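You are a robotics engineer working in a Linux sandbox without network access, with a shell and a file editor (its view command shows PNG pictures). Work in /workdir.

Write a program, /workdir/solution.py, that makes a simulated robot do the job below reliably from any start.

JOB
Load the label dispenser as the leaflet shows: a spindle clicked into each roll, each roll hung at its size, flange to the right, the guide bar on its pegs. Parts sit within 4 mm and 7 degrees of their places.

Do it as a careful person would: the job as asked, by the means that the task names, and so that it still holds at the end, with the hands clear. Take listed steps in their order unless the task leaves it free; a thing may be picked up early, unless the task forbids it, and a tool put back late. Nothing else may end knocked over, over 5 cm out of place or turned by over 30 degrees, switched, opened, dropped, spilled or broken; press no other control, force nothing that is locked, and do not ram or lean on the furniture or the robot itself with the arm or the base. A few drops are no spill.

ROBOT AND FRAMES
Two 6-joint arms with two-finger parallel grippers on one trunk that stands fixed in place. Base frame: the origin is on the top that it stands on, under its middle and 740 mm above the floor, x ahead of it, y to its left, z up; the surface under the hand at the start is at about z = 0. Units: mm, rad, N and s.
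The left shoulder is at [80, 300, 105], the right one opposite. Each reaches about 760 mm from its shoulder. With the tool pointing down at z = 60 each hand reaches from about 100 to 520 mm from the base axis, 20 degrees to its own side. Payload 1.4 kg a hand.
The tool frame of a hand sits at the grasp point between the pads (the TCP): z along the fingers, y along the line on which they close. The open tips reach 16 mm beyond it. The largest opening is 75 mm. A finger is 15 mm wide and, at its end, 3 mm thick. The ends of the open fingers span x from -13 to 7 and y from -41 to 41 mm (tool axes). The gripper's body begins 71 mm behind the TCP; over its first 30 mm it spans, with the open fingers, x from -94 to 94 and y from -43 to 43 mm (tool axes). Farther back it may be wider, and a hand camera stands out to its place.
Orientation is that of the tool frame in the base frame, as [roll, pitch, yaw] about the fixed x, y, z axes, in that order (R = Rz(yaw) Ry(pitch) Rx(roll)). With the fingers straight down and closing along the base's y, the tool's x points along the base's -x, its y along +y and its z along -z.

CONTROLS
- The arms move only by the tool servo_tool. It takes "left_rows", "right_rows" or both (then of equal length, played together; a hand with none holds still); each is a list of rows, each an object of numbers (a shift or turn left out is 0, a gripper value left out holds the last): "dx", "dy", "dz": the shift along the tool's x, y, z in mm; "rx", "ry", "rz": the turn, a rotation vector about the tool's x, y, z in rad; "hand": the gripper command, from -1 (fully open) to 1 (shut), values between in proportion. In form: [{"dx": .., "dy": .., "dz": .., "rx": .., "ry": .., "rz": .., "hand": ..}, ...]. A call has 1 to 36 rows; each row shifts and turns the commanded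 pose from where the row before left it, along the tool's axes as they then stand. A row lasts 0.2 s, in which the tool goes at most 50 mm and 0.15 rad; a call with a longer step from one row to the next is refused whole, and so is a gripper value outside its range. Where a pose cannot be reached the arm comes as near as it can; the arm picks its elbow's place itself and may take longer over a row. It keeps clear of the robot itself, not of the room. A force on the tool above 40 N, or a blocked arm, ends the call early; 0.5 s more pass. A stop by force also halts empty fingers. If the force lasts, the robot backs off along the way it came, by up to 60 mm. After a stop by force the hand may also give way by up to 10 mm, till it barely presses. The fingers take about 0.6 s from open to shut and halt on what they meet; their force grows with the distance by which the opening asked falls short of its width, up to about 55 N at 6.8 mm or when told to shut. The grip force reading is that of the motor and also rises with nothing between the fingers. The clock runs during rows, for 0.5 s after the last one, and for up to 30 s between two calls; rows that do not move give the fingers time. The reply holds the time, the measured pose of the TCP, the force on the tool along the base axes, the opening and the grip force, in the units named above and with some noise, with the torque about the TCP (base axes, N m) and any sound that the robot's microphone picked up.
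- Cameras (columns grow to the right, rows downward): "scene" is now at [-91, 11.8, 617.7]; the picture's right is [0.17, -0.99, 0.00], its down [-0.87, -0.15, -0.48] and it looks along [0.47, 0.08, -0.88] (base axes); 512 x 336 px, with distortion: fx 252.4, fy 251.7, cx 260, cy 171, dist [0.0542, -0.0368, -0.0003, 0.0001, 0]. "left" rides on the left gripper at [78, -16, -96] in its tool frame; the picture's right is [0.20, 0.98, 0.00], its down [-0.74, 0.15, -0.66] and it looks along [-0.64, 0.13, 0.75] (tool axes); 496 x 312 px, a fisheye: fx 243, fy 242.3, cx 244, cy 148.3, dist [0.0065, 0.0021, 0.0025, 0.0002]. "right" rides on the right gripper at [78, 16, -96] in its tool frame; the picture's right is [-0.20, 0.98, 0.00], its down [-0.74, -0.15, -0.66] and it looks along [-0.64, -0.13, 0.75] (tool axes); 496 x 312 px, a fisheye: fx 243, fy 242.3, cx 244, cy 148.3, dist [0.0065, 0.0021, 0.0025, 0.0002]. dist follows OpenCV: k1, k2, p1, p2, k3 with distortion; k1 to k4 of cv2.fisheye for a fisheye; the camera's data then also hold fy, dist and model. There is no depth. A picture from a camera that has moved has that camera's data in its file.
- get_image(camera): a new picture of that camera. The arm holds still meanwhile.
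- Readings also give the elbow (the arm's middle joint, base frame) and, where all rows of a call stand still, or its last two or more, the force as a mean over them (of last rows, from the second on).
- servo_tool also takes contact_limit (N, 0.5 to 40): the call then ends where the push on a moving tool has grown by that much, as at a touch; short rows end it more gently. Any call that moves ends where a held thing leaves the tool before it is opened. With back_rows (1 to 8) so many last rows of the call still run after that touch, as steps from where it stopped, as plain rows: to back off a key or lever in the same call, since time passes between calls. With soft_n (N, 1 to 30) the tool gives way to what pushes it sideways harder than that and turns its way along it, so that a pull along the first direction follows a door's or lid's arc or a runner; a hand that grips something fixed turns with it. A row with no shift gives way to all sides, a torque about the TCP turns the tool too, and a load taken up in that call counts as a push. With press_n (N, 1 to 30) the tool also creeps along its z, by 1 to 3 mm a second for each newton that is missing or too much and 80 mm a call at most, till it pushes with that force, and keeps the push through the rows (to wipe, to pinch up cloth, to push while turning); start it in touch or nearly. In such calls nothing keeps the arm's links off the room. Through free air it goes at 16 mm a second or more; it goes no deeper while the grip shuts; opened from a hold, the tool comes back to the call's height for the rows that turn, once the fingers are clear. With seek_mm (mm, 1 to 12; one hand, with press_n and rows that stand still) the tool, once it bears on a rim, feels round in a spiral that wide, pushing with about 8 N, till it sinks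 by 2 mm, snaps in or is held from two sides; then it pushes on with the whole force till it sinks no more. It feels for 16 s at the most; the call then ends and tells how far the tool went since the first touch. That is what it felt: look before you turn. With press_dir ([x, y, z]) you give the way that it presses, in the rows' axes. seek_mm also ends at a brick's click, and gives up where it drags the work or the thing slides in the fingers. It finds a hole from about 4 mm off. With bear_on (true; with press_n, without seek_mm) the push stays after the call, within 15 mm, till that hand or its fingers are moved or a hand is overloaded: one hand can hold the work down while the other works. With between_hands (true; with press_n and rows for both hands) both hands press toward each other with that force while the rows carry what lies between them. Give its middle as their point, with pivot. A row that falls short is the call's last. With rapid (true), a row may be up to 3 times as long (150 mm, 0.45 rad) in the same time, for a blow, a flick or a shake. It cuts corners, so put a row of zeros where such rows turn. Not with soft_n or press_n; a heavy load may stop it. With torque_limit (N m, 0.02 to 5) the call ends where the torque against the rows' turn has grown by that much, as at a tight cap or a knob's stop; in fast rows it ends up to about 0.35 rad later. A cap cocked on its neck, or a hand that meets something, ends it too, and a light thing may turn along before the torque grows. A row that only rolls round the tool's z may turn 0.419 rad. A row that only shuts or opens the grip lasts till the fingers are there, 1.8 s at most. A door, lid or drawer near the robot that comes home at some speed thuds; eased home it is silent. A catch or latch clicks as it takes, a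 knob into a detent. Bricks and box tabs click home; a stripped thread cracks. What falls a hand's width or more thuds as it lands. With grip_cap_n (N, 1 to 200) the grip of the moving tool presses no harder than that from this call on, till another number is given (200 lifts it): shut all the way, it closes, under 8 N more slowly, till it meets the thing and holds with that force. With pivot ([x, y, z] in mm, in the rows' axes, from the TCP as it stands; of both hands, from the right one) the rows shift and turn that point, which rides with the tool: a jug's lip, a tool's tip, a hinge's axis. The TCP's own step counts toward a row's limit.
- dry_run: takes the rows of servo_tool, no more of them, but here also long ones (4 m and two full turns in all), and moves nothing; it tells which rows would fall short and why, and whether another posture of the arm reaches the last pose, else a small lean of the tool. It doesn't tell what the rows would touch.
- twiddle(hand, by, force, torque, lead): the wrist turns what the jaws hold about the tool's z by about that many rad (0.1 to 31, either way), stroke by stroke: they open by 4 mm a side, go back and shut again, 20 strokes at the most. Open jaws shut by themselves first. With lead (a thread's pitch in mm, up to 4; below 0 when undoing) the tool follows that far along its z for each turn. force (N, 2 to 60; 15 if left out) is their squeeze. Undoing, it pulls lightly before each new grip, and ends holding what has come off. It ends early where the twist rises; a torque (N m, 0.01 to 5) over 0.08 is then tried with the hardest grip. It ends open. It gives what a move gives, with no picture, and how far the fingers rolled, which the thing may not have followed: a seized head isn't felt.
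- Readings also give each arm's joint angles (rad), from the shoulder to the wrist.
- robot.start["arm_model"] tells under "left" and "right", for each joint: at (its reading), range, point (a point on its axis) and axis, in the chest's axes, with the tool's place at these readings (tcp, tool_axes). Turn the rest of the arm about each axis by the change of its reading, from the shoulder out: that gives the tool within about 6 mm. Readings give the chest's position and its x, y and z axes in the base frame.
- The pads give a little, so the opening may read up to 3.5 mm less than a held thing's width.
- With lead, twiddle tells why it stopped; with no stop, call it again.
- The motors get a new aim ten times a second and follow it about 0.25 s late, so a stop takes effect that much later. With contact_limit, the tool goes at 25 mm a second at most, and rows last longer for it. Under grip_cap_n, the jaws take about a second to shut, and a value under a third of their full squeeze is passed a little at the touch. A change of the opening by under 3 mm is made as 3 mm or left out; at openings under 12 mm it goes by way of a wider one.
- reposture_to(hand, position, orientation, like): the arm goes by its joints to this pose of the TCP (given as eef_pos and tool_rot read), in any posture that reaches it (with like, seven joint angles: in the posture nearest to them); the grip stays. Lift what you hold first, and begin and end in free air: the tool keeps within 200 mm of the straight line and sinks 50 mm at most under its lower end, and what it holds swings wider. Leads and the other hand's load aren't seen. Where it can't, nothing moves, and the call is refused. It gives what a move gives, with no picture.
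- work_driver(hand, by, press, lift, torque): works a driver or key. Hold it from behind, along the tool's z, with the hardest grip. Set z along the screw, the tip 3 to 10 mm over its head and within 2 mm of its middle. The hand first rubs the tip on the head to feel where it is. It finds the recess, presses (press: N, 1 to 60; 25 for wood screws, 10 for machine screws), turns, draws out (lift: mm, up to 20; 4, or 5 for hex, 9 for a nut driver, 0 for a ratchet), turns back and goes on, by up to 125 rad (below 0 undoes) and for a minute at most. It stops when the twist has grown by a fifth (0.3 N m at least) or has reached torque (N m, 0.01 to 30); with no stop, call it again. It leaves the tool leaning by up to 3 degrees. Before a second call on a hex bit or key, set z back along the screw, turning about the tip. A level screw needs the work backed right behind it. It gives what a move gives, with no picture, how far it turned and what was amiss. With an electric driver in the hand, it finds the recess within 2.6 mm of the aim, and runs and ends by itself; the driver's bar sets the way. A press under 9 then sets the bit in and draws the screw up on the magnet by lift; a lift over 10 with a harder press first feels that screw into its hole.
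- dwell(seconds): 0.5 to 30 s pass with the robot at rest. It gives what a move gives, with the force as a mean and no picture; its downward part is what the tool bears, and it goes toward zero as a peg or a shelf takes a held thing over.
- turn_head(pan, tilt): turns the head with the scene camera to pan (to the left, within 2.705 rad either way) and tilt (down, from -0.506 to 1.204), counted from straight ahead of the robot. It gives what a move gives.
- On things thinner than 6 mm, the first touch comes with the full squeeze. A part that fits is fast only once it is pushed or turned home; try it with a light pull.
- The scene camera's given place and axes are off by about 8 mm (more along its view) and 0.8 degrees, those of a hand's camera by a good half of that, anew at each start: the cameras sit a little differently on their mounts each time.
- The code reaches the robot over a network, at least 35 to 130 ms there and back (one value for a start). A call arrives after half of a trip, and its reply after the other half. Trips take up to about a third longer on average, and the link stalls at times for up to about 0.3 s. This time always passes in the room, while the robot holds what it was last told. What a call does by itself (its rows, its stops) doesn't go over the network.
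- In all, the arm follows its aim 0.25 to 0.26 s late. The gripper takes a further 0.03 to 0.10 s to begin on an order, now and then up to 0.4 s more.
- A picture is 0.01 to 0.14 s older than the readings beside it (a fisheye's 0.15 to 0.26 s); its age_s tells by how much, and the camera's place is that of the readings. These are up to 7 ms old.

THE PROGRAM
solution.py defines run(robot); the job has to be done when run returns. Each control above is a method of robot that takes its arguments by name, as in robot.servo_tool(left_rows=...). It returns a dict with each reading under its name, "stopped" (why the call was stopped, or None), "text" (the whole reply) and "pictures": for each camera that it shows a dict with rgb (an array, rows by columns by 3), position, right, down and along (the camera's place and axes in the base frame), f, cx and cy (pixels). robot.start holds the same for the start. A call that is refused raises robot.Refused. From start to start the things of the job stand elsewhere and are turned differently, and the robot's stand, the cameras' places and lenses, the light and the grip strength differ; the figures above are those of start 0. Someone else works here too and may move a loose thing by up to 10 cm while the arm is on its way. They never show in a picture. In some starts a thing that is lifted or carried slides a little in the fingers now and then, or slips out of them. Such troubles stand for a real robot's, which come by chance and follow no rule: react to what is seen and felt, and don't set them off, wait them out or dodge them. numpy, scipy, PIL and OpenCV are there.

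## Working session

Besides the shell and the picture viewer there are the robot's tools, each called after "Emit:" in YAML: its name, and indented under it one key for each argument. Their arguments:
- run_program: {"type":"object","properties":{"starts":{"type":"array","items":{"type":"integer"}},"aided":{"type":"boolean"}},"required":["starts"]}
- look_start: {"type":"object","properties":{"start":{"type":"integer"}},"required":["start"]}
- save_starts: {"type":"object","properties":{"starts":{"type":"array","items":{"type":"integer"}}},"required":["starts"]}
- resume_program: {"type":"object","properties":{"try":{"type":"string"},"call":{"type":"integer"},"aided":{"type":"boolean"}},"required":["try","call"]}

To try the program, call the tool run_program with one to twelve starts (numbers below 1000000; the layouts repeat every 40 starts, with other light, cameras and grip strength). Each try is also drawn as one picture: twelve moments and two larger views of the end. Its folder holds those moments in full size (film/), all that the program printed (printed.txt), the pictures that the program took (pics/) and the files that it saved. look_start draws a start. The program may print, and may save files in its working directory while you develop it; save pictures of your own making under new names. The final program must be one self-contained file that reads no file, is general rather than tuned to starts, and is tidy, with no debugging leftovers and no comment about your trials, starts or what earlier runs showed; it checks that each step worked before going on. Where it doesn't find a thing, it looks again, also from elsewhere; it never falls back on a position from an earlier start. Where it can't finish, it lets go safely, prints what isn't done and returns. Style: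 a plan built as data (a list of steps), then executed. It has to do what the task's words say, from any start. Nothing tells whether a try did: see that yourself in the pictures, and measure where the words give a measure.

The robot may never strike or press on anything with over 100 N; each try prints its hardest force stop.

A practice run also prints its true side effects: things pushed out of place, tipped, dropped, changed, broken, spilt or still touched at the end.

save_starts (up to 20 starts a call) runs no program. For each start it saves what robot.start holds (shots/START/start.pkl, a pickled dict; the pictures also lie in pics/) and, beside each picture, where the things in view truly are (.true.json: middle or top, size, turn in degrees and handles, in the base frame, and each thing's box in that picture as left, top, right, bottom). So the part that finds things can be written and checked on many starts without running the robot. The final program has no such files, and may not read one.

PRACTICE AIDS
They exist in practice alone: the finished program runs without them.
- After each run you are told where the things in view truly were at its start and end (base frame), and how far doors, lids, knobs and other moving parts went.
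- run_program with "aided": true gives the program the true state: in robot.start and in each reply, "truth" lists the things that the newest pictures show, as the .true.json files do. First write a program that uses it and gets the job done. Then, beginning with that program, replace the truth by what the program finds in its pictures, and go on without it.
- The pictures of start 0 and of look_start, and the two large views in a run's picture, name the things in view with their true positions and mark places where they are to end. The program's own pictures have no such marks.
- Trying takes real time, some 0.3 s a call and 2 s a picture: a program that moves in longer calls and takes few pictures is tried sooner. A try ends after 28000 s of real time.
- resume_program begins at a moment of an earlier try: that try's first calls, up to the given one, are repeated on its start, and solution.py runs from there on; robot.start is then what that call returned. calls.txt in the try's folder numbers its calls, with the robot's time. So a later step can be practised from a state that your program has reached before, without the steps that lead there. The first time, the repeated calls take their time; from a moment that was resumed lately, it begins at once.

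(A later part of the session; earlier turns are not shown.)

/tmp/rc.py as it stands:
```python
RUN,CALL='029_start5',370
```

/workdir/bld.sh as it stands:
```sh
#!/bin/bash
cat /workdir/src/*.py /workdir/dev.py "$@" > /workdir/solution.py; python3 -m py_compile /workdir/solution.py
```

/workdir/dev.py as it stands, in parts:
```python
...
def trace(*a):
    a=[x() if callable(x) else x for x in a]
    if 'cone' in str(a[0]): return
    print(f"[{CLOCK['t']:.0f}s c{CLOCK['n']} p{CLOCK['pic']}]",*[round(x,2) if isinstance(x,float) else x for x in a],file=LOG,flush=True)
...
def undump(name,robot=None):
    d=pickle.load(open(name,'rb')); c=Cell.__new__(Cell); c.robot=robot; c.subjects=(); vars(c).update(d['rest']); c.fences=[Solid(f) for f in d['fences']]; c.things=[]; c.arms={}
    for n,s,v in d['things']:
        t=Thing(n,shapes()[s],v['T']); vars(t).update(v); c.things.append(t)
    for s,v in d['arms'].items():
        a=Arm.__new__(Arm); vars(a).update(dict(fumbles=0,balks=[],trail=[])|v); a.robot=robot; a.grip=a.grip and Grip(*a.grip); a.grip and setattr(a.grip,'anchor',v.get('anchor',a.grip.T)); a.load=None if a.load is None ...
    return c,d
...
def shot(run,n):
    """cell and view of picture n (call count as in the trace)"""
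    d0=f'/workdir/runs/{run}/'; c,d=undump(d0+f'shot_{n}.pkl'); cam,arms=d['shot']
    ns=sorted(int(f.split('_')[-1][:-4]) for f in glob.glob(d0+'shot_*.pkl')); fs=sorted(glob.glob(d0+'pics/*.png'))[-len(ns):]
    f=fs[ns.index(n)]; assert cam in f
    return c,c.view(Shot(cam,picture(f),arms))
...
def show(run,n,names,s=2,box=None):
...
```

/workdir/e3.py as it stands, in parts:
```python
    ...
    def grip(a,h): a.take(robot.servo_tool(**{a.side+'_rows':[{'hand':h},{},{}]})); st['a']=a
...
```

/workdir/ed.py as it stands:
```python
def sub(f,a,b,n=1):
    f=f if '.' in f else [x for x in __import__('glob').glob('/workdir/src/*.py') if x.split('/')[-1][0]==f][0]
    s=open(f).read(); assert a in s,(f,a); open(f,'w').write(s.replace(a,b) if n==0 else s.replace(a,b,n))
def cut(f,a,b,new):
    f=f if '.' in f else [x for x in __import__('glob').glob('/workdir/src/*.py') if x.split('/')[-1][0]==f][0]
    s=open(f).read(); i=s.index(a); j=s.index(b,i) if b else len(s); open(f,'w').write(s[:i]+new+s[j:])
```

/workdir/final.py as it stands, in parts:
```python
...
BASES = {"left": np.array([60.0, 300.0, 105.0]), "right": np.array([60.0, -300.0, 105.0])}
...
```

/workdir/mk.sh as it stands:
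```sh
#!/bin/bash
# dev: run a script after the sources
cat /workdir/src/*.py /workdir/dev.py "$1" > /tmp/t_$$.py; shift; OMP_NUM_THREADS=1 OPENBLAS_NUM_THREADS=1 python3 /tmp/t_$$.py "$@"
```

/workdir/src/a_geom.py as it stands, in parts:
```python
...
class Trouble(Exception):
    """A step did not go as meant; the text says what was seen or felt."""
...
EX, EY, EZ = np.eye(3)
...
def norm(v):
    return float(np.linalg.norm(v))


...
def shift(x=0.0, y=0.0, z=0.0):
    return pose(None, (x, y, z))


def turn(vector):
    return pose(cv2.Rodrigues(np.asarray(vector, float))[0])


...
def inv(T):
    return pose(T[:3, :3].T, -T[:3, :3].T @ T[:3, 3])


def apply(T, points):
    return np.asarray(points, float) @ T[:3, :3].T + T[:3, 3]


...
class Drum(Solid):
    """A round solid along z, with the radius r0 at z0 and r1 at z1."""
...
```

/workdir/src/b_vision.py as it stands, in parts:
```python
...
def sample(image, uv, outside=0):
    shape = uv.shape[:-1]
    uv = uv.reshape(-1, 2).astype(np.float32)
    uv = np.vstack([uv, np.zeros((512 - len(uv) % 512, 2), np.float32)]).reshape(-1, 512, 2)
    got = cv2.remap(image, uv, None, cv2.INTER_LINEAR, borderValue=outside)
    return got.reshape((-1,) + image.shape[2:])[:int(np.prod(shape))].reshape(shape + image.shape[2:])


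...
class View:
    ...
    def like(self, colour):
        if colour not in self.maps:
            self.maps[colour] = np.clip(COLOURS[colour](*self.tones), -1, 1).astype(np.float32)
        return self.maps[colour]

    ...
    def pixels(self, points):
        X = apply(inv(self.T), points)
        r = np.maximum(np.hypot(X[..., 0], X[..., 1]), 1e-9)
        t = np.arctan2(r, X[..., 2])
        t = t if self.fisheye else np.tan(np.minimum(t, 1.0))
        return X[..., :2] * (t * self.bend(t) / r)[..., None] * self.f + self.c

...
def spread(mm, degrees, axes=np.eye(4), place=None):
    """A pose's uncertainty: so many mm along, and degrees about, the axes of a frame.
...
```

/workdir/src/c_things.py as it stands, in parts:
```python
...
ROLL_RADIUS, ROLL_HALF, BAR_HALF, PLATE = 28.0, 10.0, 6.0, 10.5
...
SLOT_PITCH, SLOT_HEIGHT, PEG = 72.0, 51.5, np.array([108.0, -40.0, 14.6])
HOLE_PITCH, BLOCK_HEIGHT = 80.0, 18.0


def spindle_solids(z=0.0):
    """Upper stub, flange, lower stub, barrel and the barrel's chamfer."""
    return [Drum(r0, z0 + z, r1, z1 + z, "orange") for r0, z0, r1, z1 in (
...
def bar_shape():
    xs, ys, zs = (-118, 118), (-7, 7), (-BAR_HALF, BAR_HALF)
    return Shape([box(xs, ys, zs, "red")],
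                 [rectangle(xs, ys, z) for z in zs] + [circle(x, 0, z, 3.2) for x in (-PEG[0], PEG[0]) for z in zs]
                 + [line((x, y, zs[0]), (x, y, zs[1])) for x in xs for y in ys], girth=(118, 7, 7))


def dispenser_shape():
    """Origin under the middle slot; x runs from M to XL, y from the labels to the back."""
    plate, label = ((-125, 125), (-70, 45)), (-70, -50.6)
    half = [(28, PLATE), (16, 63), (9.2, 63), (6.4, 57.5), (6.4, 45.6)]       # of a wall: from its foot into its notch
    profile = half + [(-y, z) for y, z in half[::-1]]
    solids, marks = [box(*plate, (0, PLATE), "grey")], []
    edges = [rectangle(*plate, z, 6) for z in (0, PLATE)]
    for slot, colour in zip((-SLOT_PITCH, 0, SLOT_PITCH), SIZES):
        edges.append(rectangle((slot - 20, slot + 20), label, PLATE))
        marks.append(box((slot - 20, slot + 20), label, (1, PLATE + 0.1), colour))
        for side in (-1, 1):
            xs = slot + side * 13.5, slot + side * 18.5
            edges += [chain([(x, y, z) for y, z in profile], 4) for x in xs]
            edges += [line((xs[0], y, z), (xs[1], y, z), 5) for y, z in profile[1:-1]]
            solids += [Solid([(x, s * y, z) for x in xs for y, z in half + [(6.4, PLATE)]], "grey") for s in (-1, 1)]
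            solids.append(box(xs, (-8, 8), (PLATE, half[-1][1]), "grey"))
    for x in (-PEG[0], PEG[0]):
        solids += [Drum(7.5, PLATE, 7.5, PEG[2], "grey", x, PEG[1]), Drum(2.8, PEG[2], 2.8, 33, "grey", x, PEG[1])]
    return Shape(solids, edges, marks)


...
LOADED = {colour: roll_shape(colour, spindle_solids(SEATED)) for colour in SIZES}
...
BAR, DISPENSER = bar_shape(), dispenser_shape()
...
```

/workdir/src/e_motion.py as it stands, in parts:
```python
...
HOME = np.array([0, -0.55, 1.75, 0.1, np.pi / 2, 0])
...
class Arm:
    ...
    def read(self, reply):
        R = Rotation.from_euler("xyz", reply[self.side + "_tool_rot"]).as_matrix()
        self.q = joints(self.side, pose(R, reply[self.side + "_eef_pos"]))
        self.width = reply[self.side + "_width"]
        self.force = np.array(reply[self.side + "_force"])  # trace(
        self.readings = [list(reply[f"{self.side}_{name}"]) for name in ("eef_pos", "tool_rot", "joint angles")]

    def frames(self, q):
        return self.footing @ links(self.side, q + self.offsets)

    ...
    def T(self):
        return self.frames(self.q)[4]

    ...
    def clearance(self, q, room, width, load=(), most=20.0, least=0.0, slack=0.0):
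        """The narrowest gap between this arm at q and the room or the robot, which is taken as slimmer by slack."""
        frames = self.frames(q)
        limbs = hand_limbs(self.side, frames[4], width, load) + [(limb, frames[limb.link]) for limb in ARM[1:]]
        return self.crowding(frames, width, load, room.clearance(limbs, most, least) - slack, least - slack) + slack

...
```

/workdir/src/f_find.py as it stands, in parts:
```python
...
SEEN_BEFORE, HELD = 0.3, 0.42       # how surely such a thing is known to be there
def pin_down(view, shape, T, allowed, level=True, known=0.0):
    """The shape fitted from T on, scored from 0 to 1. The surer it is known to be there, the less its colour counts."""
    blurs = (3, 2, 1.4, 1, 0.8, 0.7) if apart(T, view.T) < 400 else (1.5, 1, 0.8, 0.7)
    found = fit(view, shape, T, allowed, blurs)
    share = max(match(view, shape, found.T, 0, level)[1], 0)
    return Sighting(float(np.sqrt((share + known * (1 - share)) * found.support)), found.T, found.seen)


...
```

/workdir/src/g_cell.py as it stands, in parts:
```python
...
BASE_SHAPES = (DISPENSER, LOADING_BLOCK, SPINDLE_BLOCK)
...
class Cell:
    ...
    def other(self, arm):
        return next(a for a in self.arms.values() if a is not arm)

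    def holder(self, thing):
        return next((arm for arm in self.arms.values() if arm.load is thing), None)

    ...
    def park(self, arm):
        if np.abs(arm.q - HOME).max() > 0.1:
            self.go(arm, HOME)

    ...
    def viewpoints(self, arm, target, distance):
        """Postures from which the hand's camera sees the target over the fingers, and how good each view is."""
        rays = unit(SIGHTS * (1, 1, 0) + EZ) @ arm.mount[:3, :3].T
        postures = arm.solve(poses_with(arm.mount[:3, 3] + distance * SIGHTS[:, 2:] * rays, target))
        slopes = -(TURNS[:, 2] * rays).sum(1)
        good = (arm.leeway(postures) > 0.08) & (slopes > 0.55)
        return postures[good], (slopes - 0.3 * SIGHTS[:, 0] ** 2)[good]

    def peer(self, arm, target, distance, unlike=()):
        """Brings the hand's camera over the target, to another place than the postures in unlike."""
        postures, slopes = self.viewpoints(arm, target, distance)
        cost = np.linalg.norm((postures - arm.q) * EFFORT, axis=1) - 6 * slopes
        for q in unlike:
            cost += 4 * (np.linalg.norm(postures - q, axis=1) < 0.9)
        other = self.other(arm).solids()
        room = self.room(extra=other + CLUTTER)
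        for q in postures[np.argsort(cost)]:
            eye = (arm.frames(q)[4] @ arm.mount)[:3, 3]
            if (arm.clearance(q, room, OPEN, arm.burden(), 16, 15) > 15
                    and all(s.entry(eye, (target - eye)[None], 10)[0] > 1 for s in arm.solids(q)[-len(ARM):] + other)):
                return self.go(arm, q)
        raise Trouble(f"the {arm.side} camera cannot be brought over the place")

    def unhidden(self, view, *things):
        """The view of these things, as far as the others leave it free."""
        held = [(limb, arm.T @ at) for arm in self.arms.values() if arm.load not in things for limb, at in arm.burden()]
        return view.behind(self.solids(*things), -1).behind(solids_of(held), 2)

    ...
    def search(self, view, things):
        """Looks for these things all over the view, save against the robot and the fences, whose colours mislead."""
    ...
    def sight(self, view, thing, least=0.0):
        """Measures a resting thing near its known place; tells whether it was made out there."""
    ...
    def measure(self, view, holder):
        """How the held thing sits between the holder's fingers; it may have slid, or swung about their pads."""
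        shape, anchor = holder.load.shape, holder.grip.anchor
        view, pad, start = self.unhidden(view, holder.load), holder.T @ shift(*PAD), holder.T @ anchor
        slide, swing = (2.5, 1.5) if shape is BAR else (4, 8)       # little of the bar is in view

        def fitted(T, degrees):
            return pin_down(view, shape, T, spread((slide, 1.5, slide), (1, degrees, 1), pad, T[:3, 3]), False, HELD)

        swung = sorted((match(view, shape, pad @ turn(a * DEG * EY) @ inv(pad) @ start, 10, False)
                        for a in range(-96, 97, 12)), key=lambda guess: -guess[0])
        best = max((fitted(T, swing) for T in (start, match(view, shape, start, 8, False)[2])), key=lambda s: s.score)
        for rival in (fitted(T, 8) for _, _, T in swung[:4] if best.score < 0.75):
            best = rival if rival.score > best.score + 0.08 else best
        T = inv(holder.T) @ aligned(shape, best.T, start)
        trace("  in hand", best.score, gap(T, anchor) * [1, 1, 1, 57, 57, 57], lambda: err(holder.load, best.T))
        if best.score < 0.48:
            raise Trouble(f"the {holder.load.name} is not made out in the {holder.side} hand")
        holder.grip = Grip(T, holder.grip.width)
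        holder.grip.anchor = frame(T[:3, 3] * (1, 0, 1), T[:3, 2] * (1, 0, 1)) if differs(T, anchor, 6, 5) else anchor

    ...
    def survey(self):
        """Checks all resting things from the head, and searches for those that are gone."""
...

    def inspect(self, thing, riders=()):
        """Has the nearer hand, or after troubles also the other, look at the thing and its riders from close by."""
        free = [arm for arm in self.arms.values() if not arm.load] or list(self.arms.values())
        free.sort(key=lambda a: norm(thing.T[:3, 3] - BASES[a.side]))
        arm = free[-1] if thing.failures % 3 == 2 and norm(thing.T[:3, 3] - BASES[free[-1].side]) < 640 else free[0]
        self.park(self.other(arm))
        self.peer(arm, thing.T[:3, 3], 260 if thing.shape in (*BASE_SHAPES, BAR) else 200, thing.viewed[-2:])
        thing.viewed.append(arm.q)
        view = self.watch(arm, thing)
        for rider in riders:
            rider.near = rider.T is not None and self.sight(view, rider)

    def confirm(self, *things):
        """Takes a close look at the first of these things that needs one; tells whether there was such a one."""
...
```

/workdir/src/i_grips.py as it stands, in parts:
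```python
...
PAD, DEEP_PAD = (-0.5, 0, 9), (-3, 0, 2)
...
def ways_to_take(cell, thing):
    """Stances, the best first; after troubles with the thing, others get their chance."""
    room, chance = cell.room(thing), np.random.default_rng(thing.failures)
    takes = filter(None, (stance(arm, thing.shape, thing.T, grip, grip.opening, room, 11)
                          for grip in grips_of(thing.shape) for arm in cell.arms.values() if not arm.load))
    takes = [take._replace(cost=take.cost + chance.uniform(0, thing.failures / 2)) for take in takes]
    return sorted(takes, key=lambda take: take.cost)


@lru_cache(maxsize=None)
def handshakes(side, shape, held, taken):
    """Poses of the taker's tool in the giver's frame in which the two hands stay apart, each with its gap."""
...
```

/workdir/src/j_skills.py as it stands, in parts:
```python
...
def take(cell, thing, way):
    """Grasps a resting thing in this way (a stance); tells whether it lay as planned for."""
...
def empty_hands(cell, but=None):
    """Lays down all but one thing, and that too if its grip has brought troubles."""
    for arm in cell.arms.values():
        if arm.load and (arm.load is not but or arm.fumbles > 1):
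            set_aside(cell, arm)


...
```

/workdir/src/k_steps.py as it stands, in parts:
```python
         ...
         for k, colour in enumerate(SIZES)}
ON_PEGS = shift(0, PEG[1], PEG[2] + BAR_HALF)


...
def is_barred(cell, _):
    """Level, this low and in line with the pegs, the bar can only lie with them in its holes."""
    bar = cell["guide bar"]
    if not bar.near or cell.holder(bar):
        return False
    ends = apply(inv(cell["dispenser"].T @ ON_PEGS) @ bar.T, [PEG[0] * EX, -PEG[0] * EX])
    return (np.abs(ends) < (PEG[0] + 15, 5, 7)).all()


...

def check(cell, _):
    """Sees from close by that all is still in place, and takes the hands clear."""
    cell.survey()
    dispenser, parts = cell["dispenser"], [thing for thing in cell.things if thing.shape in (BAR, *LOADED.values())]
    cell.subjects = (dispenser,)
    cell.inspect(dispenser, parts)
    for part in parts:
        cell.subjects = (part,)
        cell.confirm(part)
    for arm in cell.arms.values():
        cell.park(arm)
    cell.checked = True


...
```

View /workdir/v/a.png

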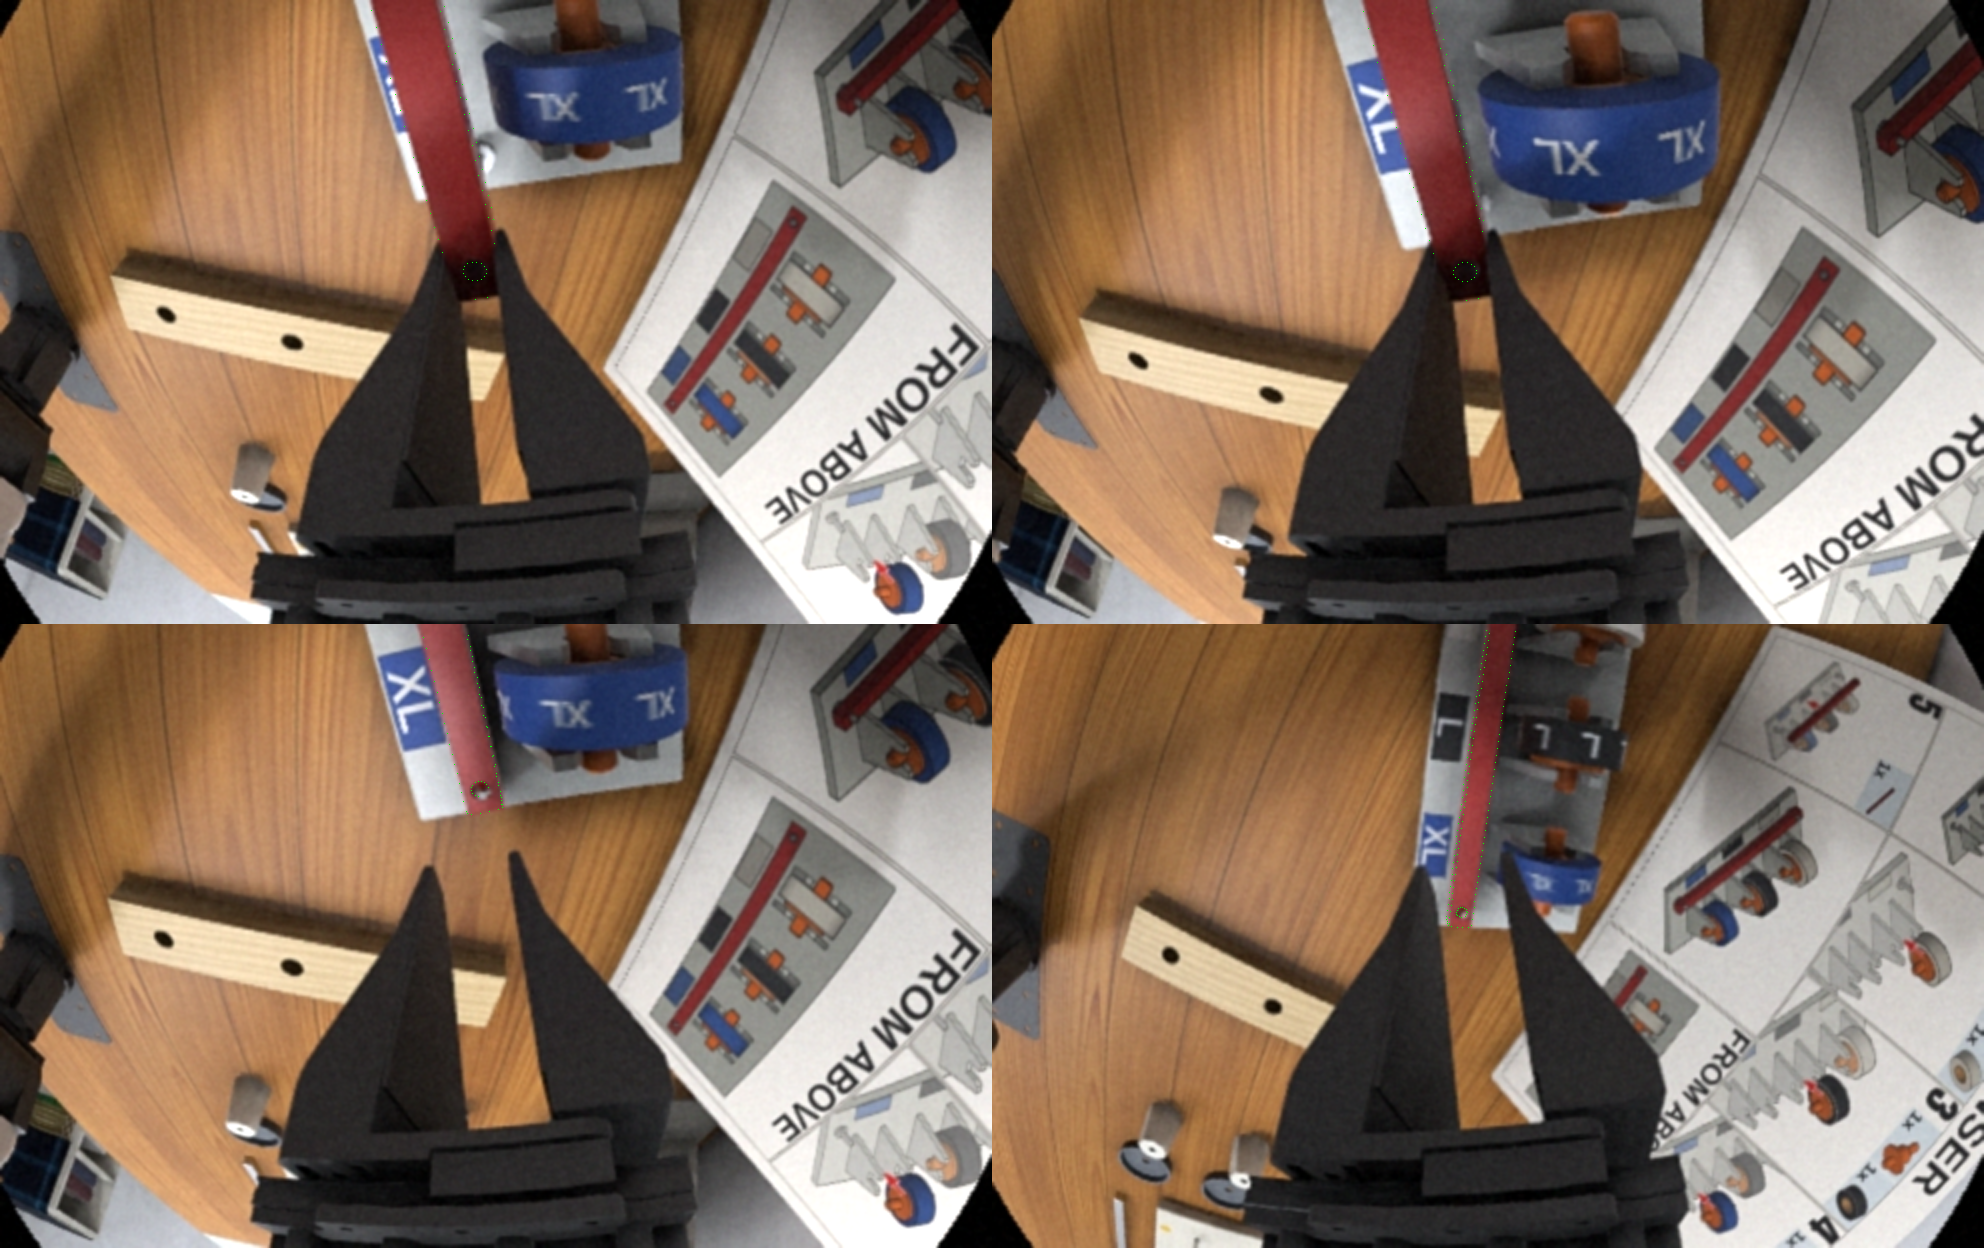

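```bash
cd /workdir; cat > st.py <<'EOF'
import glob,re,sys,collections,numpy as np
for d in sorted(sum((glob.glob(f'runs/{r}_start*') for r in sys.argv[1:]),[])):
    try: L=open(d+'/trace.txt').read().split('\n')
    except: continue
    for i,l in enumerate(L):
        m=re.search(r'bar put (\w) (\S+) tilt(\d+) c(\S+)',l)
        if not m: continue
        seg=[]
        for x in L[i+1:i+200]:
            if '==' in x: break
            seg.append(x)
        if not any('lower' in x for x in seg): continue
        h=[x for x in seg if 'in hand' in x]; g=np.array(re.search(r'\[(.*?)\]',h[0].split('in hand')[1])[1].split(),float)
        sw=[round(float(re.search(r'float64\((.*?)\)',x)[1]),1) for x in seg if 'swept' in x]
        print(d[5:].replace('_start',':'),m[1],m[2][4:],'z%.1f s%.1f'%(g[2],g[4]),h[0].split()[-1],'pk',sum('peck' in x for x in seg),sw,[x.split()[-1] for x in seg if 'sight guide' in x],[x.split('TROUBLE')[1][-25:] for x in seg if 'TROUBLE' in x] or '')
EOF
python3 st.py 03[0-9] 045
```

```text
030:15 L 3t0x109 z0.9 s-0.5 t1 pk 1 [-0.2, 0.2, -0.6] ['t0'] 
030:16 R 2t0x107 z-0.9 s0.0 t0 pk 1 [-0.0, 0.5, -0.6] ['t0'] 
030:18 L 3t0x108 z-1.7 s0.5 t1 pk 1 [-0.1, 0.2, -0.4] ['t0'] 
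030:19 R 6t-30x-111 z1.2 s0.5 t0 pk 3 [-0.0, 0.5, -0.5] ['t0'] 
030:21 L 3t-0x107 z0.6 s-0.1 t2 pk 1 [0.1, 0.5, -0.0] ['t0'] 
030:22 L 2t0x107 z-0.2 s-0.2 t0 pk 2 [0.1, 0.4, -0.2] ['t0'] 
030:23 L 2t0x108 z0.3 s-0.3 t1 pk 1 [-0.2, 0.4, -0.4] ['t0'] 
033:20 L 4t21x111 z1.2 s-0.5 t1 pk 1 [-0.1, 0.6, 0.0] ['t0'] 
034:5 R 7t-30x-110 z0.4 s0.0 t1 pk 1 [0.0, 0.4, -0.3] ['t0'] 
035:24 L 3t-0x109 z-1.0 s0.4 t1 pk 1 [-0.2, 0.5, -0.6] ['t0'] 
035:25 L 2t0x107 z-0.8 s0.1 t1 pk 1 [-0.1, 0.3, -0.8] ['t0'] 
035:26 R 5t-30x-112 z-0.2 s-0.0 t1 pk 1 [-0.1, -0.0, -0.6] ['t0'] 
035:27 R 3t0x109 z1.2 s-0.2 t1 pk 5 [-0.3, 0.1, -0.6] ['t0'] 
035:28 R 4t-0x108 z0.9 s-0.0 t2 pk 1 [-0.1, -0.0, -0.9] ['t0'] 
035:30 R 7t-30x-110 z1.1 s0.2 t2 pk 1 [0.0, 0.1, -0.7] ['t0'] 
035:31 R 6t-30x-112 z1.0 s0.0 t0 pk 3 [0.1, 0.6, -0.4] ['t0'] 
038:29 R 5t-30x-111 z-0.3 s0.3 t1 pk 1 [0.0, 0.2, -0.8] ['t0'] 
038:32 R 5t-30x-111 z0.5 s0.1 t2 pk 1 [0.1, 0.8, -1.1, 1.3, -1.3, -0.2] ['t0'] 
038:33 L 4t-30x-111 z-0.3 s0.1 t1 pk 1 [-0.1, 0.4, -0.3] ['t0'] 
038:34 L 3t0x109 z-0.1 s0.2 t1 pk 1 [0.3, 1.4, -1.4, 1.4, -1.2, 0.2] ['t0'] 
038:35 L 4t-8x107 z-0.3 s0.3 t1 pk 1 [-0.0, 0.2, -0.4] ['t0'] 
038:36 R 3t0x108 z-0.2 s-0.0 t1 pk 1 [0.0, 0.7, -0.3] ['t0'] 
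038:37 R 4t0x109 z1.4 s0.1 t2 pk 1 [-0.3, 0.3, -0.9] ['t0'] 
038:38 R 2t0x107 z-0.0 s-0.2 t1 pk 1 [-0.3, 0.5, -0.7] ['t0'] 
038:39 L 4t20x111 z0.8 s-0.2 t2 pk 1 [0.0, 0.4, 0.1] ['t0'] 
039:40 R 5t-30x-111 z0.1 s0.3 t1 pk 1 [-0.0, 0.7, -0.2] ['t0'] 
039:41 L 3t-1x108 z2.3 s-0.8 t5 pk 1 [-0.0, 0.5, -0.3] ['t0'] 
039:42 L 3t0x108 z1.4 s-0.5 t1 pk 1 [-0.1, 0.3, -0.3] ['t0'] 
039:43 R 4t20x111 z0.7 s-0.4 t1 pk 1 [-0.1, 0.3, -0.2] ['t0'] 
039:44 L 4t30x113 z-0.1 s0.3 t2 pk 1 [0.1, 0.4, -0.1] ['t0'] 
039:45 R 4t-30x-111 z2.6 s2.1 t5 pk 6 [0.4, 1.1, 0.2] ['t0'] 
039:46 R 4t-30x-111 z-0.7 s-0.1 t1 pk 1 [0.1, 0.4, -0.4] ['t0'] 
039:47 L 7t-30x-110 z1.5 s0.2 t1 pk 1 [0.2, 0.7, 0.1] ['t0'] 
045:206 R 5t-30x-111 z-0.1 s-0.0 t0 pk 1 [0.1, 0.2, -0.5] ['t0'] 
045:228 R 2t0x108 z3.1 s-1.4 t6 pk 7 [0.1, 1.2, -0.1] ['t5'] 
045:233 R 2t0x107 z0.0 s-0.3 t2 pk 1 [-0.2, 0.2, -0.8] ['t0'] 
045:239 L 4t10x110 z0.9 s-0.4 t2 pk 2 [-0.3, 0.2, -0.5] ['t0'] 
045:240 R 6t-30x-111 z0.3 s0.2 t1 pk 1 [0.0, 0.4, -0.4] ['t0'] 
045:245 R 6t-30x-111 z-0.6 s-0.3 t1 pk 1 [0.1, 0.3, -0.4] ['t0'] 
045:247 L 5t-30x-110 z-0.0 s-0.2 t1 pk 1 [-0.1, 0.7, 0.1] ['t0'] 
045:54 R 4t1x108 z2.6 s-0.8 t3 pk 1 [-0.3, -0.0, -0.7] ['t0'] 
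```

```bash
cd /workdir; cat > x.py <<'EOF'
import re
out=[]
for d in sorted(sum((glob.glob(f'runs/{r}_start*') for r in ('03[0-9]','045')),[])):
    try: L=open(d+'/trace.txt').read().split('\n')
    except: continue
    for i,l in enumerate(L):
        if 'bar put' in l and 'in hand' in L[i+1]:
            n=int(L[i+1].split()[2][1:-1]); e=np.array(L[i+1].split('err [')[1].split(']')[0].split(),float); t=L[i+1].split()[-1]
            g=np.array(re.search(r'\[(.*?)\]',L[i+1].split('in hand')[1])[1].split(),float)
            try: c,v=shot(d[5:],n)
            except Exception as x: continue
            a=c.holder(c['guide bar']); view=c.unhidden(v,a.load); pad=a.T@shift(*PAD); st=a.T@a.grip.anchor
            res=[]
            for sl,sw in ((2.5,1.5),(1.2,4),(0.6,6)):
                s=pin_down(view,BAR,st,spread((2.5,1.5,sl),(1,sw,1),pad,st[:3,3]),False,HELD)
                end=np.sign(inv(a.grip.anchor)[0,3]); res.append((apply(s.T,(end*108,0,0))[2]-apply(st,(end*108,0,0))[2],s.T[2,3]))
                if len(res)==1: truez=s.T[2,3]-e[2]
            print(d[5:],t,'true drop %.1f'%(truez-st[2,3]),' | '.join('near %.1f mid err %.1f'%(x,z-truez) for x,z in res)); out.append([z-truez for x,z in res])
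print(np.mean(out,0),np.std(out,0),np.abs(out).max(0))
EOF
./mk.sh x.py | tail -44
```

```text
030_start15 t1 true drop 1.2 near -0.4 mid err -2.4 | near -0.2 mid err -3.6 | near -0.1 mid err -4.0
030_start16 t0 true drop 0.5 near 1.3 mid err 0.8 | near 0.5 mid err -0.2 | near 0.2 mid err -0.5
030_start18 t1 true drop 1.7 near 0.4 mid err -0.4 | near 0.2 mid err 1.0 | near 0.1 mid err 1.6
030_start19 t0 true drop 0.5 near 0.1 mid err -1.5 | near 0.1 mid err -2.5 | near 0.1 mid err -2.7
030_start21 t2 true drop 1.5 near 0.1 mid err -1.6 | near 0.0 mid err -2.0 | near 0.0 mid err -2.1
030_start22 t0 true drop 4.4 near 1.1 mid err -3.7 | near 0.4 mid err -5.3 | near 0.1 mid err -5.7
030_start23 t1 true drop 2.6 near 0.7 mid err -2.5 | near 0.3 mid err -3.9 | near 0.1 mid err -4.4
033_start20 t1 true drop 0.3 near 0.0 mid err -1.3 | near 0.1 mid err -4.0 | near 0.1 mid err -5.7
034_start5 t1 true drop -1.1 near -0.9 mid err 0.1 | near -0.8 mid err 0.2 | near -0.7 mid err 0.2
035_start24 t1 true drop 0.2 near -0.0 mid err 0.7 | near -0.0 mid err 2.4 | near 0.0 mid err 2.9
035_start25 t1 true drop 0.6 near 0.7 mid err 0.2 | near 0.2 mid err 0.0 | near 0.1 mid err -0.1
035_start26 t1 true drop 1.9 near 0.9 mid err -1.0 | near 0.8 mid err -1.0 | near 0.8 mid err -1.0
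035_start27 t1 true drop 1.5 near -0.8 mid err -2.7 | near -0.3 mid err -2.9 | near -0.1 mid err -2.9
035_start28 t2 true drop 0.3 near -0.9 mid err -1.2 | near -0.4 mid err -1.0 | near -0.1 mid err -1.1
035_start30 t2 true drop -1.9 near -1.2 mid err 0.4 | near -1.0 mid err 0.2 | near -0.9 mid err 0.2
035_start31 t0 true drop -0.3 near -0.4 mid err -0.2 | near -0.1 mid err -0.0 | near 0.0 mid err 0.0
038_start29 t1 true drop 1.3 near 1.1 mid err -0.8 | near 0.8 mid err -1.0 | near 0.7 mid err -1.1
038_start32 t2 true drop 0.6 near 0.2 mid err -0.7 | near 0.3 mid err -0.7 | near 0.3 mid err -0.6
038_start33 t1 true drop 1.2 near 1.1 mid err -0.4 | near 0.9 mid err -0.8 | near 0.8 mid err -0.9
038_start34 t1 true drop -1.2 near -0.4 mid err 1.2 | near -0.1 mid err 2.4 | near -0.0 mid err 2.9
038_start35 t1 true drop 1.3 near -0.4 mid err -1.1 | near -0.1 mid err 0.2 | near -0.0 mid err 0.5
038_start36 t1 true drop 0.1 near 0.2 mid err 0.1 | near 0.1 mid err 0.2 | near 0.0 mid err -0.2
038_start37 t2 true drop -0.7 near -1.6 mid err -0.7 | near -0.6 mid err 0.4 | near -0.2 mid err 0.9
038_start38 t1 true drop 0.1 near 0.9 mid err 0.3 | near 0.3 mid err -0.9 | near 0.1 mid err -1.3
038_start39 t2 true drop 0.8 near -0.5 mid err -1.7 | near -0.2 mid err -2.6 | near -0.1 mid err -3.0
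039_start40 t1 true drop 1.5 near 0.7 mid err -1.4 | near 0.5 mid err -2.0 | near 0.5 mid err -2.2
039_start41 t5 true drop -7.5 near -0.8 mid err 5.2 | near -0.3 mid err 2.5 | near -0.1 mid err 1.6
039_start42 t1 true drop 1.7 near 0.0 mid err -2.9 | near 0.0 mid err -5.9 | near -0.0 mid err -7.0
039_start43 t1 true drop -0.2 near -0.4 mid err -0.9 | near -0.3 mid err -3.1 | near -0.2 mid err -4.2
039_start44 t2 true drop 1.1 near -0.4 mid err -0.9 | near 0.1 mid err 1.4 | near 0.3 mid err 2.9
039_start45 t5 true drop -5.2 near 1.4 mid err 2.7 | near 1.1 mid err -0.7 | near 1.0 mid err -1.2
039_start46 t1 true drop 2.3 near 1.4 mid err -0.8 | near 1.2 mid err -0.7 | near 1.1 mid err -0.6
039_start47 t1 true drop 0.1 near -0.9 mid err -1.4 | near -0.7 mid err -1.8 | near -0.7 mid err -1.7
045_start206 t0 true drop 0.9 near 0.6 mid err -0.3 | near 0.6 mid err -0.3 | near 0.6 mid err -0.3
045_start228 t6 true drop -9.0 near -0.5 mid err 5.9 | near -0.1 mid err 1.0 | near -0.1 mid err -0.7
045_start233 t2 true drop 0.2 near 0.5 mid err -0.3 | near 0.2 mid err -1.8 | near 0.0 mid err -2.4
045_start239 t2 true drop 1.5 near -0.4 mid err -2.8 | near -0.2 mid err -4.9 | near -0.1 mid err -5.2
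045_start240 t1 true drop 0.4 near 0.3 mid err -0.5 | near 0.3 mid err -0.9 | near 0.3 mid err -1.0
045_start245 t1 true drop 0.9 near 0.1 mid err -0.1 | near 0.1 mid err 0.5 | near 0.1 mid err 0.8
045_start247 t1 true drop 1.4 near 0.1 mid err -0.8 | near 0.2 mid err -0.4 | near 0.2 mid err -0.3
045_start54 t3 true drop -5.7 near -1.2 mid err 3.1 | near -0.5 mid err 1.1 | near -0.1 mid err 0.1
[-0.4  -1.01 -1.21] [1.89 2.   2.31] [5.9  5.86 6.98]
```

```bash
cd /workdir; cat > x.py <<'EOF'
from ed import *
sub('c','''HOLE_PITCH, BLOCK_HEIGHT = 80.0, 18.0
''','''HOLE_PITCH, BLOCK_HEIGHT = 80.0, 18.0
BAR_END, PEG_TOP = 118.0, 33.0
BAR_HOLES = np.outer((-1, 1), PEG[0] * EX)
ON_PEGS = shift(0, PEG[1], PEG[2] + BAR_HALF)
''')
sub('c','xs, ys, zs = (-118, 118), (-7, 7)','xs, ys, zs = (-BAR_END, BAR_END), (-7, 7)')
sub('c','girth=(118, 7, 7)','girth=(BAR_END, 7, 7)')
sub('c','Drum(2.8, PEG[2], 2.8, 33, "grey", x, PEG[1])]','Drum(2.8, PEG[2], 2.8, PEG_TOP, "grey", x, PEG[1])]')
sub('k','''ON_PEGS = shift(0, PEG[1], PEG[2] + BAR_HALF)
''','')
sub('k','[PEG[0] * EX, -PEG[0] * EX])','BAR_HOLES)')
sub('g','''    def peer(self, arm, target, distance, unlike=()):
        """Brings the hand's camera over the target, to another place than the postures in unlike."""
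''','''    def peer(self, arm, target, distance, unlike=(), suits=None):
        """Brings the hand's camera over the target: away from the postures in unlike, to a pose that suits."""
''')
sub('g','''            eye = (arm.frames(q)[4] @ arm.mount)[:3, 3]
            if (arm.clearance(''','''            camera = arm.frames(q)[4] @ arm.mount
            eye = camera[:3, 3]
            if ((not suits or suits(camera)) and arm.clearance(''')
sub('g','def inspect(self, thing, riders=()):','def inspect(self, thing, riders=(), suits=None):')
sub('g','else 200, thing.viewed[-2:])','else 200, thing.viewed[-2:], suits)')
sub('g','''            rider.near = rider.T is not None and self.sight(view, rider)
''','''            rider.near = rider.T is not None and self.sight(view, rider)
        return view
''')
sub('g','slide, swing = (2.5, 1.5) if shape is BAR','slide, swing = (2, 2) if shape is BAR')
sub('i','''    takes = [take._replace(cost=take.cost + chance.uniform(0, thing.failures / 2)) for take in takes]
''','''    takes = [take._replace(cost=take.cost + chance.uniform(0, thing.failures / 2)) for take in takes]
    if thing.shape is BAR:      # a hole that is on a peg jams unless the bar is lifted right there
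        holes, seats = apply(thing.T, BAR_HOLES), apply(cell["dispenser"].T @ ON_PEGS, BAR_HOLES)
        gaps = np.linalg.norm(holes[:, None] - seats, axis=2).min(1)
        takes = [take for take in takes if gaps.min() > 6 or norm(take.T[:3, 3] - holes[gaps.argmin()]) < 25]
''')
cut('k','def check(cell, _):','    for arm in cell.arms.values():\n        cell.park(arm)\n    cell.checked','''def spans(camera, seat):
    """Whether a camera at this pose is over the middle of the bar's seat, and sees both ends past the fingers."""
    ends = apply(inv(camera) @ seat, 1.25 * BAR_HOLES)
    in_view = (np.abs(ends[:, :2] / ends[:, 2:] - (0, -0.38)) < (1.1, 0.26)).all()
    return in_view and abs(apply(inv(seat), camera[:3, 3])[0]) < 40


def rises_of_ends(view, seat):
    """How far the bar's ends are above their seat: from over the middle, a raised one seems to reach out farther."""
    top = np.moveaxis(np.mgrid[-145:145:0.5, -24:24, 0:1][..., 0], 0, -1) + BAR_HALF * EZ
    red = ndimage.uniform_filter1d(sample(view.like("red"), view.pixels(apply(seat, top))), 6).max(1) > 0
    if not red.any():
        raise Trouble("the guide bar is not to be seen on its pegs")
    eye = apply(inv(seat), view.T[:3, 3])
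    return (eye[2] - BAR_HALF) * (1 - (np.array([-BAR_END, BAR_END]) - eye[0]) / (top[red, 0, 0][[0, -1]] - eye[0]))


def gauge_bar(cell, view):
    """Notes it if an end of the bar rides on top of its peg, which a view along the bar does not show."""
    seat, height = cell["dispenser"].T @ ON_PEGS, PEG_TOP - PEG[2]
    rises = rises_of_ends(view, seat)
    trace("  rises", rises)
    if rises.min() < -height / 2:
        raise Trouble("an end of the guide bar is not to be seen")
    left, right = height * (rises > height / 2)
    if left or right:
        cell["guide bar"].T = seat @ shift(0, 0, (left + right) / 2) @ turn((left - right) / (2 * PEG[0]) * EY)


def check(cell, _):
    """Sees from close by that all is still in place, and takes the hands clear."""
    cell.survey()
    dispenser, parts = cell["dispenser"], [thing for thing in cell.things if thing.shape in (BAR, *LOADED.values())]
    cell.subjects = (dispenser,)
    view = cell.inspect(dispenser, parts, lambda camera: spans(camera, dispenser.T @ ON_PEGS))
    for part in parts:
        cell.subjects = (part,)
        cell.confirm(part)
    if is_barred(cell, None):
        gauge_bar(cell, view)
''')
EOF
python3 x.py; cat > x.py <<'EOF'
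import re
class Stop(Exception): pass
for d in sorted(sum((glob.glob(f'runs/{r}_start*') for r in ('03[0-9]','045')),[])):
    try: L=open(d+'/trace.txt').read().split('\n')
    except: continue
    ls=[l for l in L if '== check' in l]
    if not ls: continue
    c,_=undump(d+f"/cell_{ls[0].split()[1][1:]}.pkl"); D=c['dispenser']; seat=D.T@ON_PEGS; out=[]
    for a in c.arms.values(): a.q=HOME
    for a in sorted(c.arms.values(),key=lambda a:norm(D.T[:3,3]-BASES[a.side])):
        P,s=c.viewpoints(a,D.T[:3,3],260); n=sum(spans(a.frames(q)[4]@a.mount,seat) for q in P)
        got=[]; c.go=lambda arm,q:got.append(q)
        try: c.peer(a,D.T[:3,3],260,(),lambda cam:spans(cam,seat)); e=apply(inv(seat),(a.frames(got[0])[4]@a.mount)[:3,3]).round()
        except Trouble: e=None
        out.append(f'{a.side[0]} {n}/{len(P)} {e}')
    print(d[5:],*out)
EOF
./mk.sh x.py | cut -c1-100
```

```text
030_start15 l 5/314 [ -2. -87. 219.] r 5/266 [ -17. -111.  225.]
030_start16 r 8/306 [ -25. -110.  225.] l 5/304 [ -6. -90. 218.]
030_start18 r 5/281 [ 38.  71. 215.] l 5/290 [ 29. -37. 238.]
030_start19 l 6/333 [  8. -90. 218.] r 5/291 [-32.  39. 202.]
030_start21 l 3/305 [ -10. -178.  167.] r 2/244 [ 27. -95. 255.]
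030_start22 l 4/314 [ -1. -87. 219.] r 5/259 [ -22. -110.  225.]
030_start23 l 5/316 [  9. -89. 218.] r 4/250 [  -5. -114.  224.]
033_start20 l 3/279 [-16. -87. 219.] r 7/281 [ -36. -107.  226.]
034_start5 r 9/359 [-12.  99. 270.] l 6/312 [ -3. -89. 218.]
035_start24 l 5/329 [ -5. -88. 219.] r 6/278 [ -24. -110.  225.]
035_start25 l 4/362 [ -7. -89. 218.] r 6/278 [ -26. -110.  225.]
035_start26 r 7/300 [ -26. -109.  225.] l 2/288 [ -9. -89. 218.]
035_start27 r 7/309 [ -23. -110.  225.] l 2/267 [ -39. -200.  168.]
035_start28 r 1/286 [   8. -186.  174.] l 3/269 [-12.  24. 224.]
035_start30 l 5/305 [-15. -88. 219.] r 7/282 [ -34. -109.  224.]
035_start31 r 7/321 [ -12. -111.  225.] l 3/282 [ -32. -150.  121.]
038_start29 l 2/302 [-11. -89. 218.] r 7/302 [ -29. -109.  225.]
038_start32 l 2/300 [ -6. -90. 218.] r 7/283 [ -27. -111.  224.]
038_start33 l 2/263 None r 7/309 [ -22. -111.  225.]
038_start34 l 6/370 [ -5. -89. 218.] r 2/221 [  21. -135.  131.]
038_start35 l 6/301 [ 29.  90. 188.] r 6/284 [-18.  46. 243.]
038_start36 r 3/336 None l 6/246 [ -38. -191.  136.]
038_start37 r 8/340 [ -3. -72. 202.] l 4/308 [ -8. -86. 220.]
038_start38 r 9/318 [ -1. -72. 203.] l 5/294 [ -40. -147.  123.]
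038_start39 r 8/336 [  9. -72. 202.] l 5/290 [  7. -87. 219.]
039_start40 l 4/320 [-11. -88. 219.] r 7/301 [ -33. -109.  224.]
039_start41 l 7/313 [ -14. -109.  240.] r 2/189 None
039_start42 l 2/373 [-10. -87. 219.] r 5/211 [  18. -161.  206.]
039_start43 r 4/298 [ -10. -111.  226.] l 2/274 [ -25. -149.  123.]
039_start44 l 7/336 [ -1. -89. 218.] r 6/280 [ -20. -110.  226.]
039_start45 l 5/331 [ -4. -90. 218.] r 8/328 [-10.  97. 270.]
039_start46 l 4/335 [ -6. -86. 220.] r 7/294 [ -8.  96. 270.]
039_start47 l 4/298 [  26. -131.  135.] r 3/258 [  36. -123.  171.]
045_start206 l 4/324 [ -6. -88. 219.] r 7/289 [ -9.  99. 270.]
045_start228 r 3/276 [   6. -126.  172.] l 4/267 [ -9.  23. 224.]
045_start233 r 8/321 [ -2. -74. 202.] l 3/256 [ -40. -146.  124.]
045_start239 l 4/330 [ -3. -87. 219.] r 6/285 [ -23. -111.  224.]
045_start240 l 4/312 [ -9. -88. 219.] r 6/284 [ -29. -110.  224.]
045_start245 r 7/326 [-13.  99. 270.] l 5/316 [ -2. -89. 218.]
045_start247 l 4/291 [-23. -86. 219.] r 3/263 [  35. -122.  172.]
045_start54 r 8/329 [ -3. -72. 203.] l 3/263 [ -34. -201.  168.]
```

```bash
cd /workdir; cat > x.py <<'EOF'
from ed import *
cut('g','    def inspect(','        thing.viewed.append','''    def inspect(self, thing, riders=(), spot=(0, 0, 0), suits=None):
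        """Has the nearer hand, or after troubles also the other, look at a spot of the thing and at its riders."""
        free, target = [arm for arm in self.arms.values() if not arm.load], apply(thing.T, spot)
        arms = sorted(free or self.arms.values(), key=lambda arm: norm(target - BASES[arm.side]))
        arm = arms[-1] if thing.failures % 3 == 2 and norm(target - BASES[arms[-1].side]) < 640 else arms[0]
        self.park(self.other(arm))
        self.peer(arm, target, 260 if thing.shape in (*BASE_SHAPES, BAR) else 200, thing.viewed[-2:], suits)
''')
cut('k','def spans(','    for arm in cell.arms.values():\n        cell.park(arm)\n    cell.checked','''def rise_of_end(cell, seat):
    """How far the bar's end on this seat's x axis is above it: seen from the middle, it then reaches out farther."""
    dispenser = cell["dispenser"]

    def from_middle(camera):
        x, y, z = apply(inv(dispenser.T), camera[:3, 3]) - tip
        return -x * np.sign(tip[0]) > 0.4 * z and y < 0.3 * z

    tip = apply(seat, (BAR_END, 0, BAR_HALF))
    view = cell.inspect(dispenser, (), tip, from_middle)
    seat = dispenser.T @ seat
    top = np.moveaxis(np.mgrid[90:150:0.5, -24:24, 0:1][..., 0], 0, -1) + BAR_HALF * EZ
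    red = ndimage.uniform_filter1d(sample(view.like("red"), view.pixels(apply(seat, top))), 6).max(1) > 0
    reach, eye = top[red, 0, 0].max(initial=0), apply(inv(seat), view.T[:3, 3])
    trace("  end", reach, eye)
    if reach < BAR_END - 3:
        raise Trouble("an end of the guide bar is not to be seen")
    return (eye[2] - BAR_HALF) * (reach - BAR_END) / (reach - eye[0])


def gauge_bar(cell):
    """Notes it if an end of the bar rides on top of its peg, which a view of the other end does not show."""
    height = PEG_TOP - PEG[2]
    left, right = (height * (rise_of_end(cell, ON_PEGS @ turn(a * EZ)) > height / 2) for a in (np.pi, 0))
    if left or right:
        tipped = shift(0, 0, (left + right) / 2) @ turn((left - right) / (2 * PEG[0]) * EY)
        cell["guide bar"].T = cell["dispenser"].T @ ON_PEGS @ tipped


def check(cell, _):
    """Sees from close by that all is still in place, and takes the hands clear."""
    cell.survey()
    dispenser, parts = cell["dispenser"], [thing for thing in cell.things if thing.shape in (BAR, *LOADED.values())]
    cell.subjects = (dispenser,)
    cell.inspect(dispenser, parts)
    for part in parts:
        cell.subjects = (part,)
        cell.confirm(part)
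    if is_barred(cell, None):
        cell.subjects = (dispenser,)
        gauge_bar(cell)
''')
sub('k','''    dispenser = cell["dispenser"]

    def from_middle''','''    dispenser, tip = cell["dispenser"], apply(seat, (BAR_END, 0, BAR_HALF))

    def from_middle''')
sub('k','''    tip = apply(seat, (BAR_END, 0, BAR_HALF))
    view =''','''    view =''')
EOF
python3 x.py; cat > x.py <<'EOF'
import re
class Stop(Exception): pass
for d in sorted(sum((glob.glob(f'runs/{r}_start*') for r in ('03[0-9]','045')),[])):
    try: L=open(d+'/trace.txt').read().split('\n')
    except: continue
    ls=[l for l in L if '== check' in l]
    if not ls: continue
    c,_=undump(d+f"/cell_{ls[0].split()[1][1:]}.pkl"); D=c['dispenser']; out=[]
    for a in c.arms.values(): a.q=HOME
    for ang in (np.pi,0):
        seat=ON_PEGS@turn(ang*EZ)
        def go(arm,q): out.append(f"{arm.side[0]} {apply(inv(D.T@seat),(arm.frames(q)[4]@arm.mount)[:3,3]).round()}"); raise Stop
        c.go=go
        try: rise_of_end(c,seat)
        except Stop: pass
        except Trouble: out.append('NONE')
    print(d[5:],*out,end=' | ')
EOF
./mk.sh x.py | tr -s ' '; cat rs.sh r.py
```

```text
030_start15 l [ -8. 85. 218.] r [ 9. -121. 220.] | 030_start16 l [ 16. 26. 220.] r [ 32. -26. 194.] | 030_start18 l [ 2. 21. 270.] l [ 12. -14. 201.] | 030_start19 l [ 42. 127. 191.] r [ 18. -127. 220.] | 030_start21 l [ 25. 56. 231.] NONE | 030_start22 l [ 33. 31. 203.] r [ 32. -27. 194.] | 030_start23 l [ 15. 109. 248.] r [ 37. -37. 194.] | 033_start20 l [ 3. 99. 218.] r [ -4. -106. 220.] | 034_start5 l [ -7. 88. 217.] r [ -2. -90. 173.] | 035_start24 l [ -6. 89. 218.] r [ 4. -115. 220.] | 035_start25 l [ 32. 36. 202.] r [ 34. -24. 195.] | 035_start26 l [ 32. 38. 201.] r [ 35. -23. 195.] | 035_start27 l [ -7. 90. 216.]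 r [ 34. -26. 195.] | 035_start28 l [ 30. 59. 219.] r [ 16. -81. 237.] | 035_start30 l [ 36. 43. 202.] r [ -3. -108. 220.] | 035_start31 l [ 20. 117. 247.] r [ 38. -31. 196.] | 038_start29 l [ 34. 40. 202.] r [ 1. -112. 220.] | 038_start32 l [ 15. 29. 219.] r [ 3. -113. 221.] | 038_start33 l [ -6. 89. 217.] r [ 5. -118. 219.] | 038_start34 l [ 25. 109. 166.] l [ -6. -28. 226.] | 038_start35 r [ 33. -31. 193.] l [ 0. 16. 183.] | 038_start36 l [ -6. 87. 247.] r [ 51. -115. 172.] | 038_start37 l [ 18. 26. 220.] r [ 33. -25. 194.] | 038_start38 l [ 16. 23. 220.] r [ 34. -27. 195.] | 038_start39 l [ 30. 25. 203.] r [ 36. -34. 194.] | 039_start40 l [ 17. 33. 219.] r [ 32. -20. 194.] | 039_start41 l [ 23. 57. 211.] r [ 39. -225. 165.] | 039_start42 l [ 8. -17. 184.] l [-16. 8. 253.] | 039_start43 l [ 31. 25. 203.] r [ 36. -33. 195.] | 039_start44 l [ 14. 23. 219.] r [ 34. -27. 195.] | 039_start45 l [ 30. 36. 201.] r [ 36. -25. 196.] | 039_start46 l [ 33. 37. 202.] r [ 35. -22. 196.] | 039_start47 l [ 11. 107. 218.] r [ 31. -15. 194.] | 045_start206 l [ 33. 36. 202.] r [ 34. -24. 195.] | 045_start228 l [ 30. 54. 221.] r [ 18. -82. 237.] | 045_start233 l [ -5. 86. 220.] r [ 32. -27. 194.] | 045_start239 l [ 33. 33. 203.] r [ 33. -27. 194.] | 045_start240 l [ 35. 39. 203.] r [ 35. -23. 195.] | 045_start245 l [ -8. 88. 217.] r [ 0. -91. 174.] | 045_start247 l [ 10. 106. 218.] r [ 5. -71. 172.] | 045_start54 l [ -8. 87. 217.] r [ 34. -25. 195.] | #!/bin/bash
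# dev: build for a resume: rs.sh RUN CALL
echo "RUN,CALL='$1',$2" > /tmp/rc.py; /workdir/bld.sh /tmp/rc.py /workdir/r.py
def run(robot):
    global LOG,MOST_TROUBLES
    LOG=open('trace.txt','w'); MOST_TROUBLES=3
    r=Counted(robot); c,d=undump(f'/workdir/runs/{RUN}/cell_{CALL}.pkl',r); CLOCK['n']=CALL
    for a in c.arms.values(): a.read(robot.start)
    print([s.text for s in execute(c)])
```

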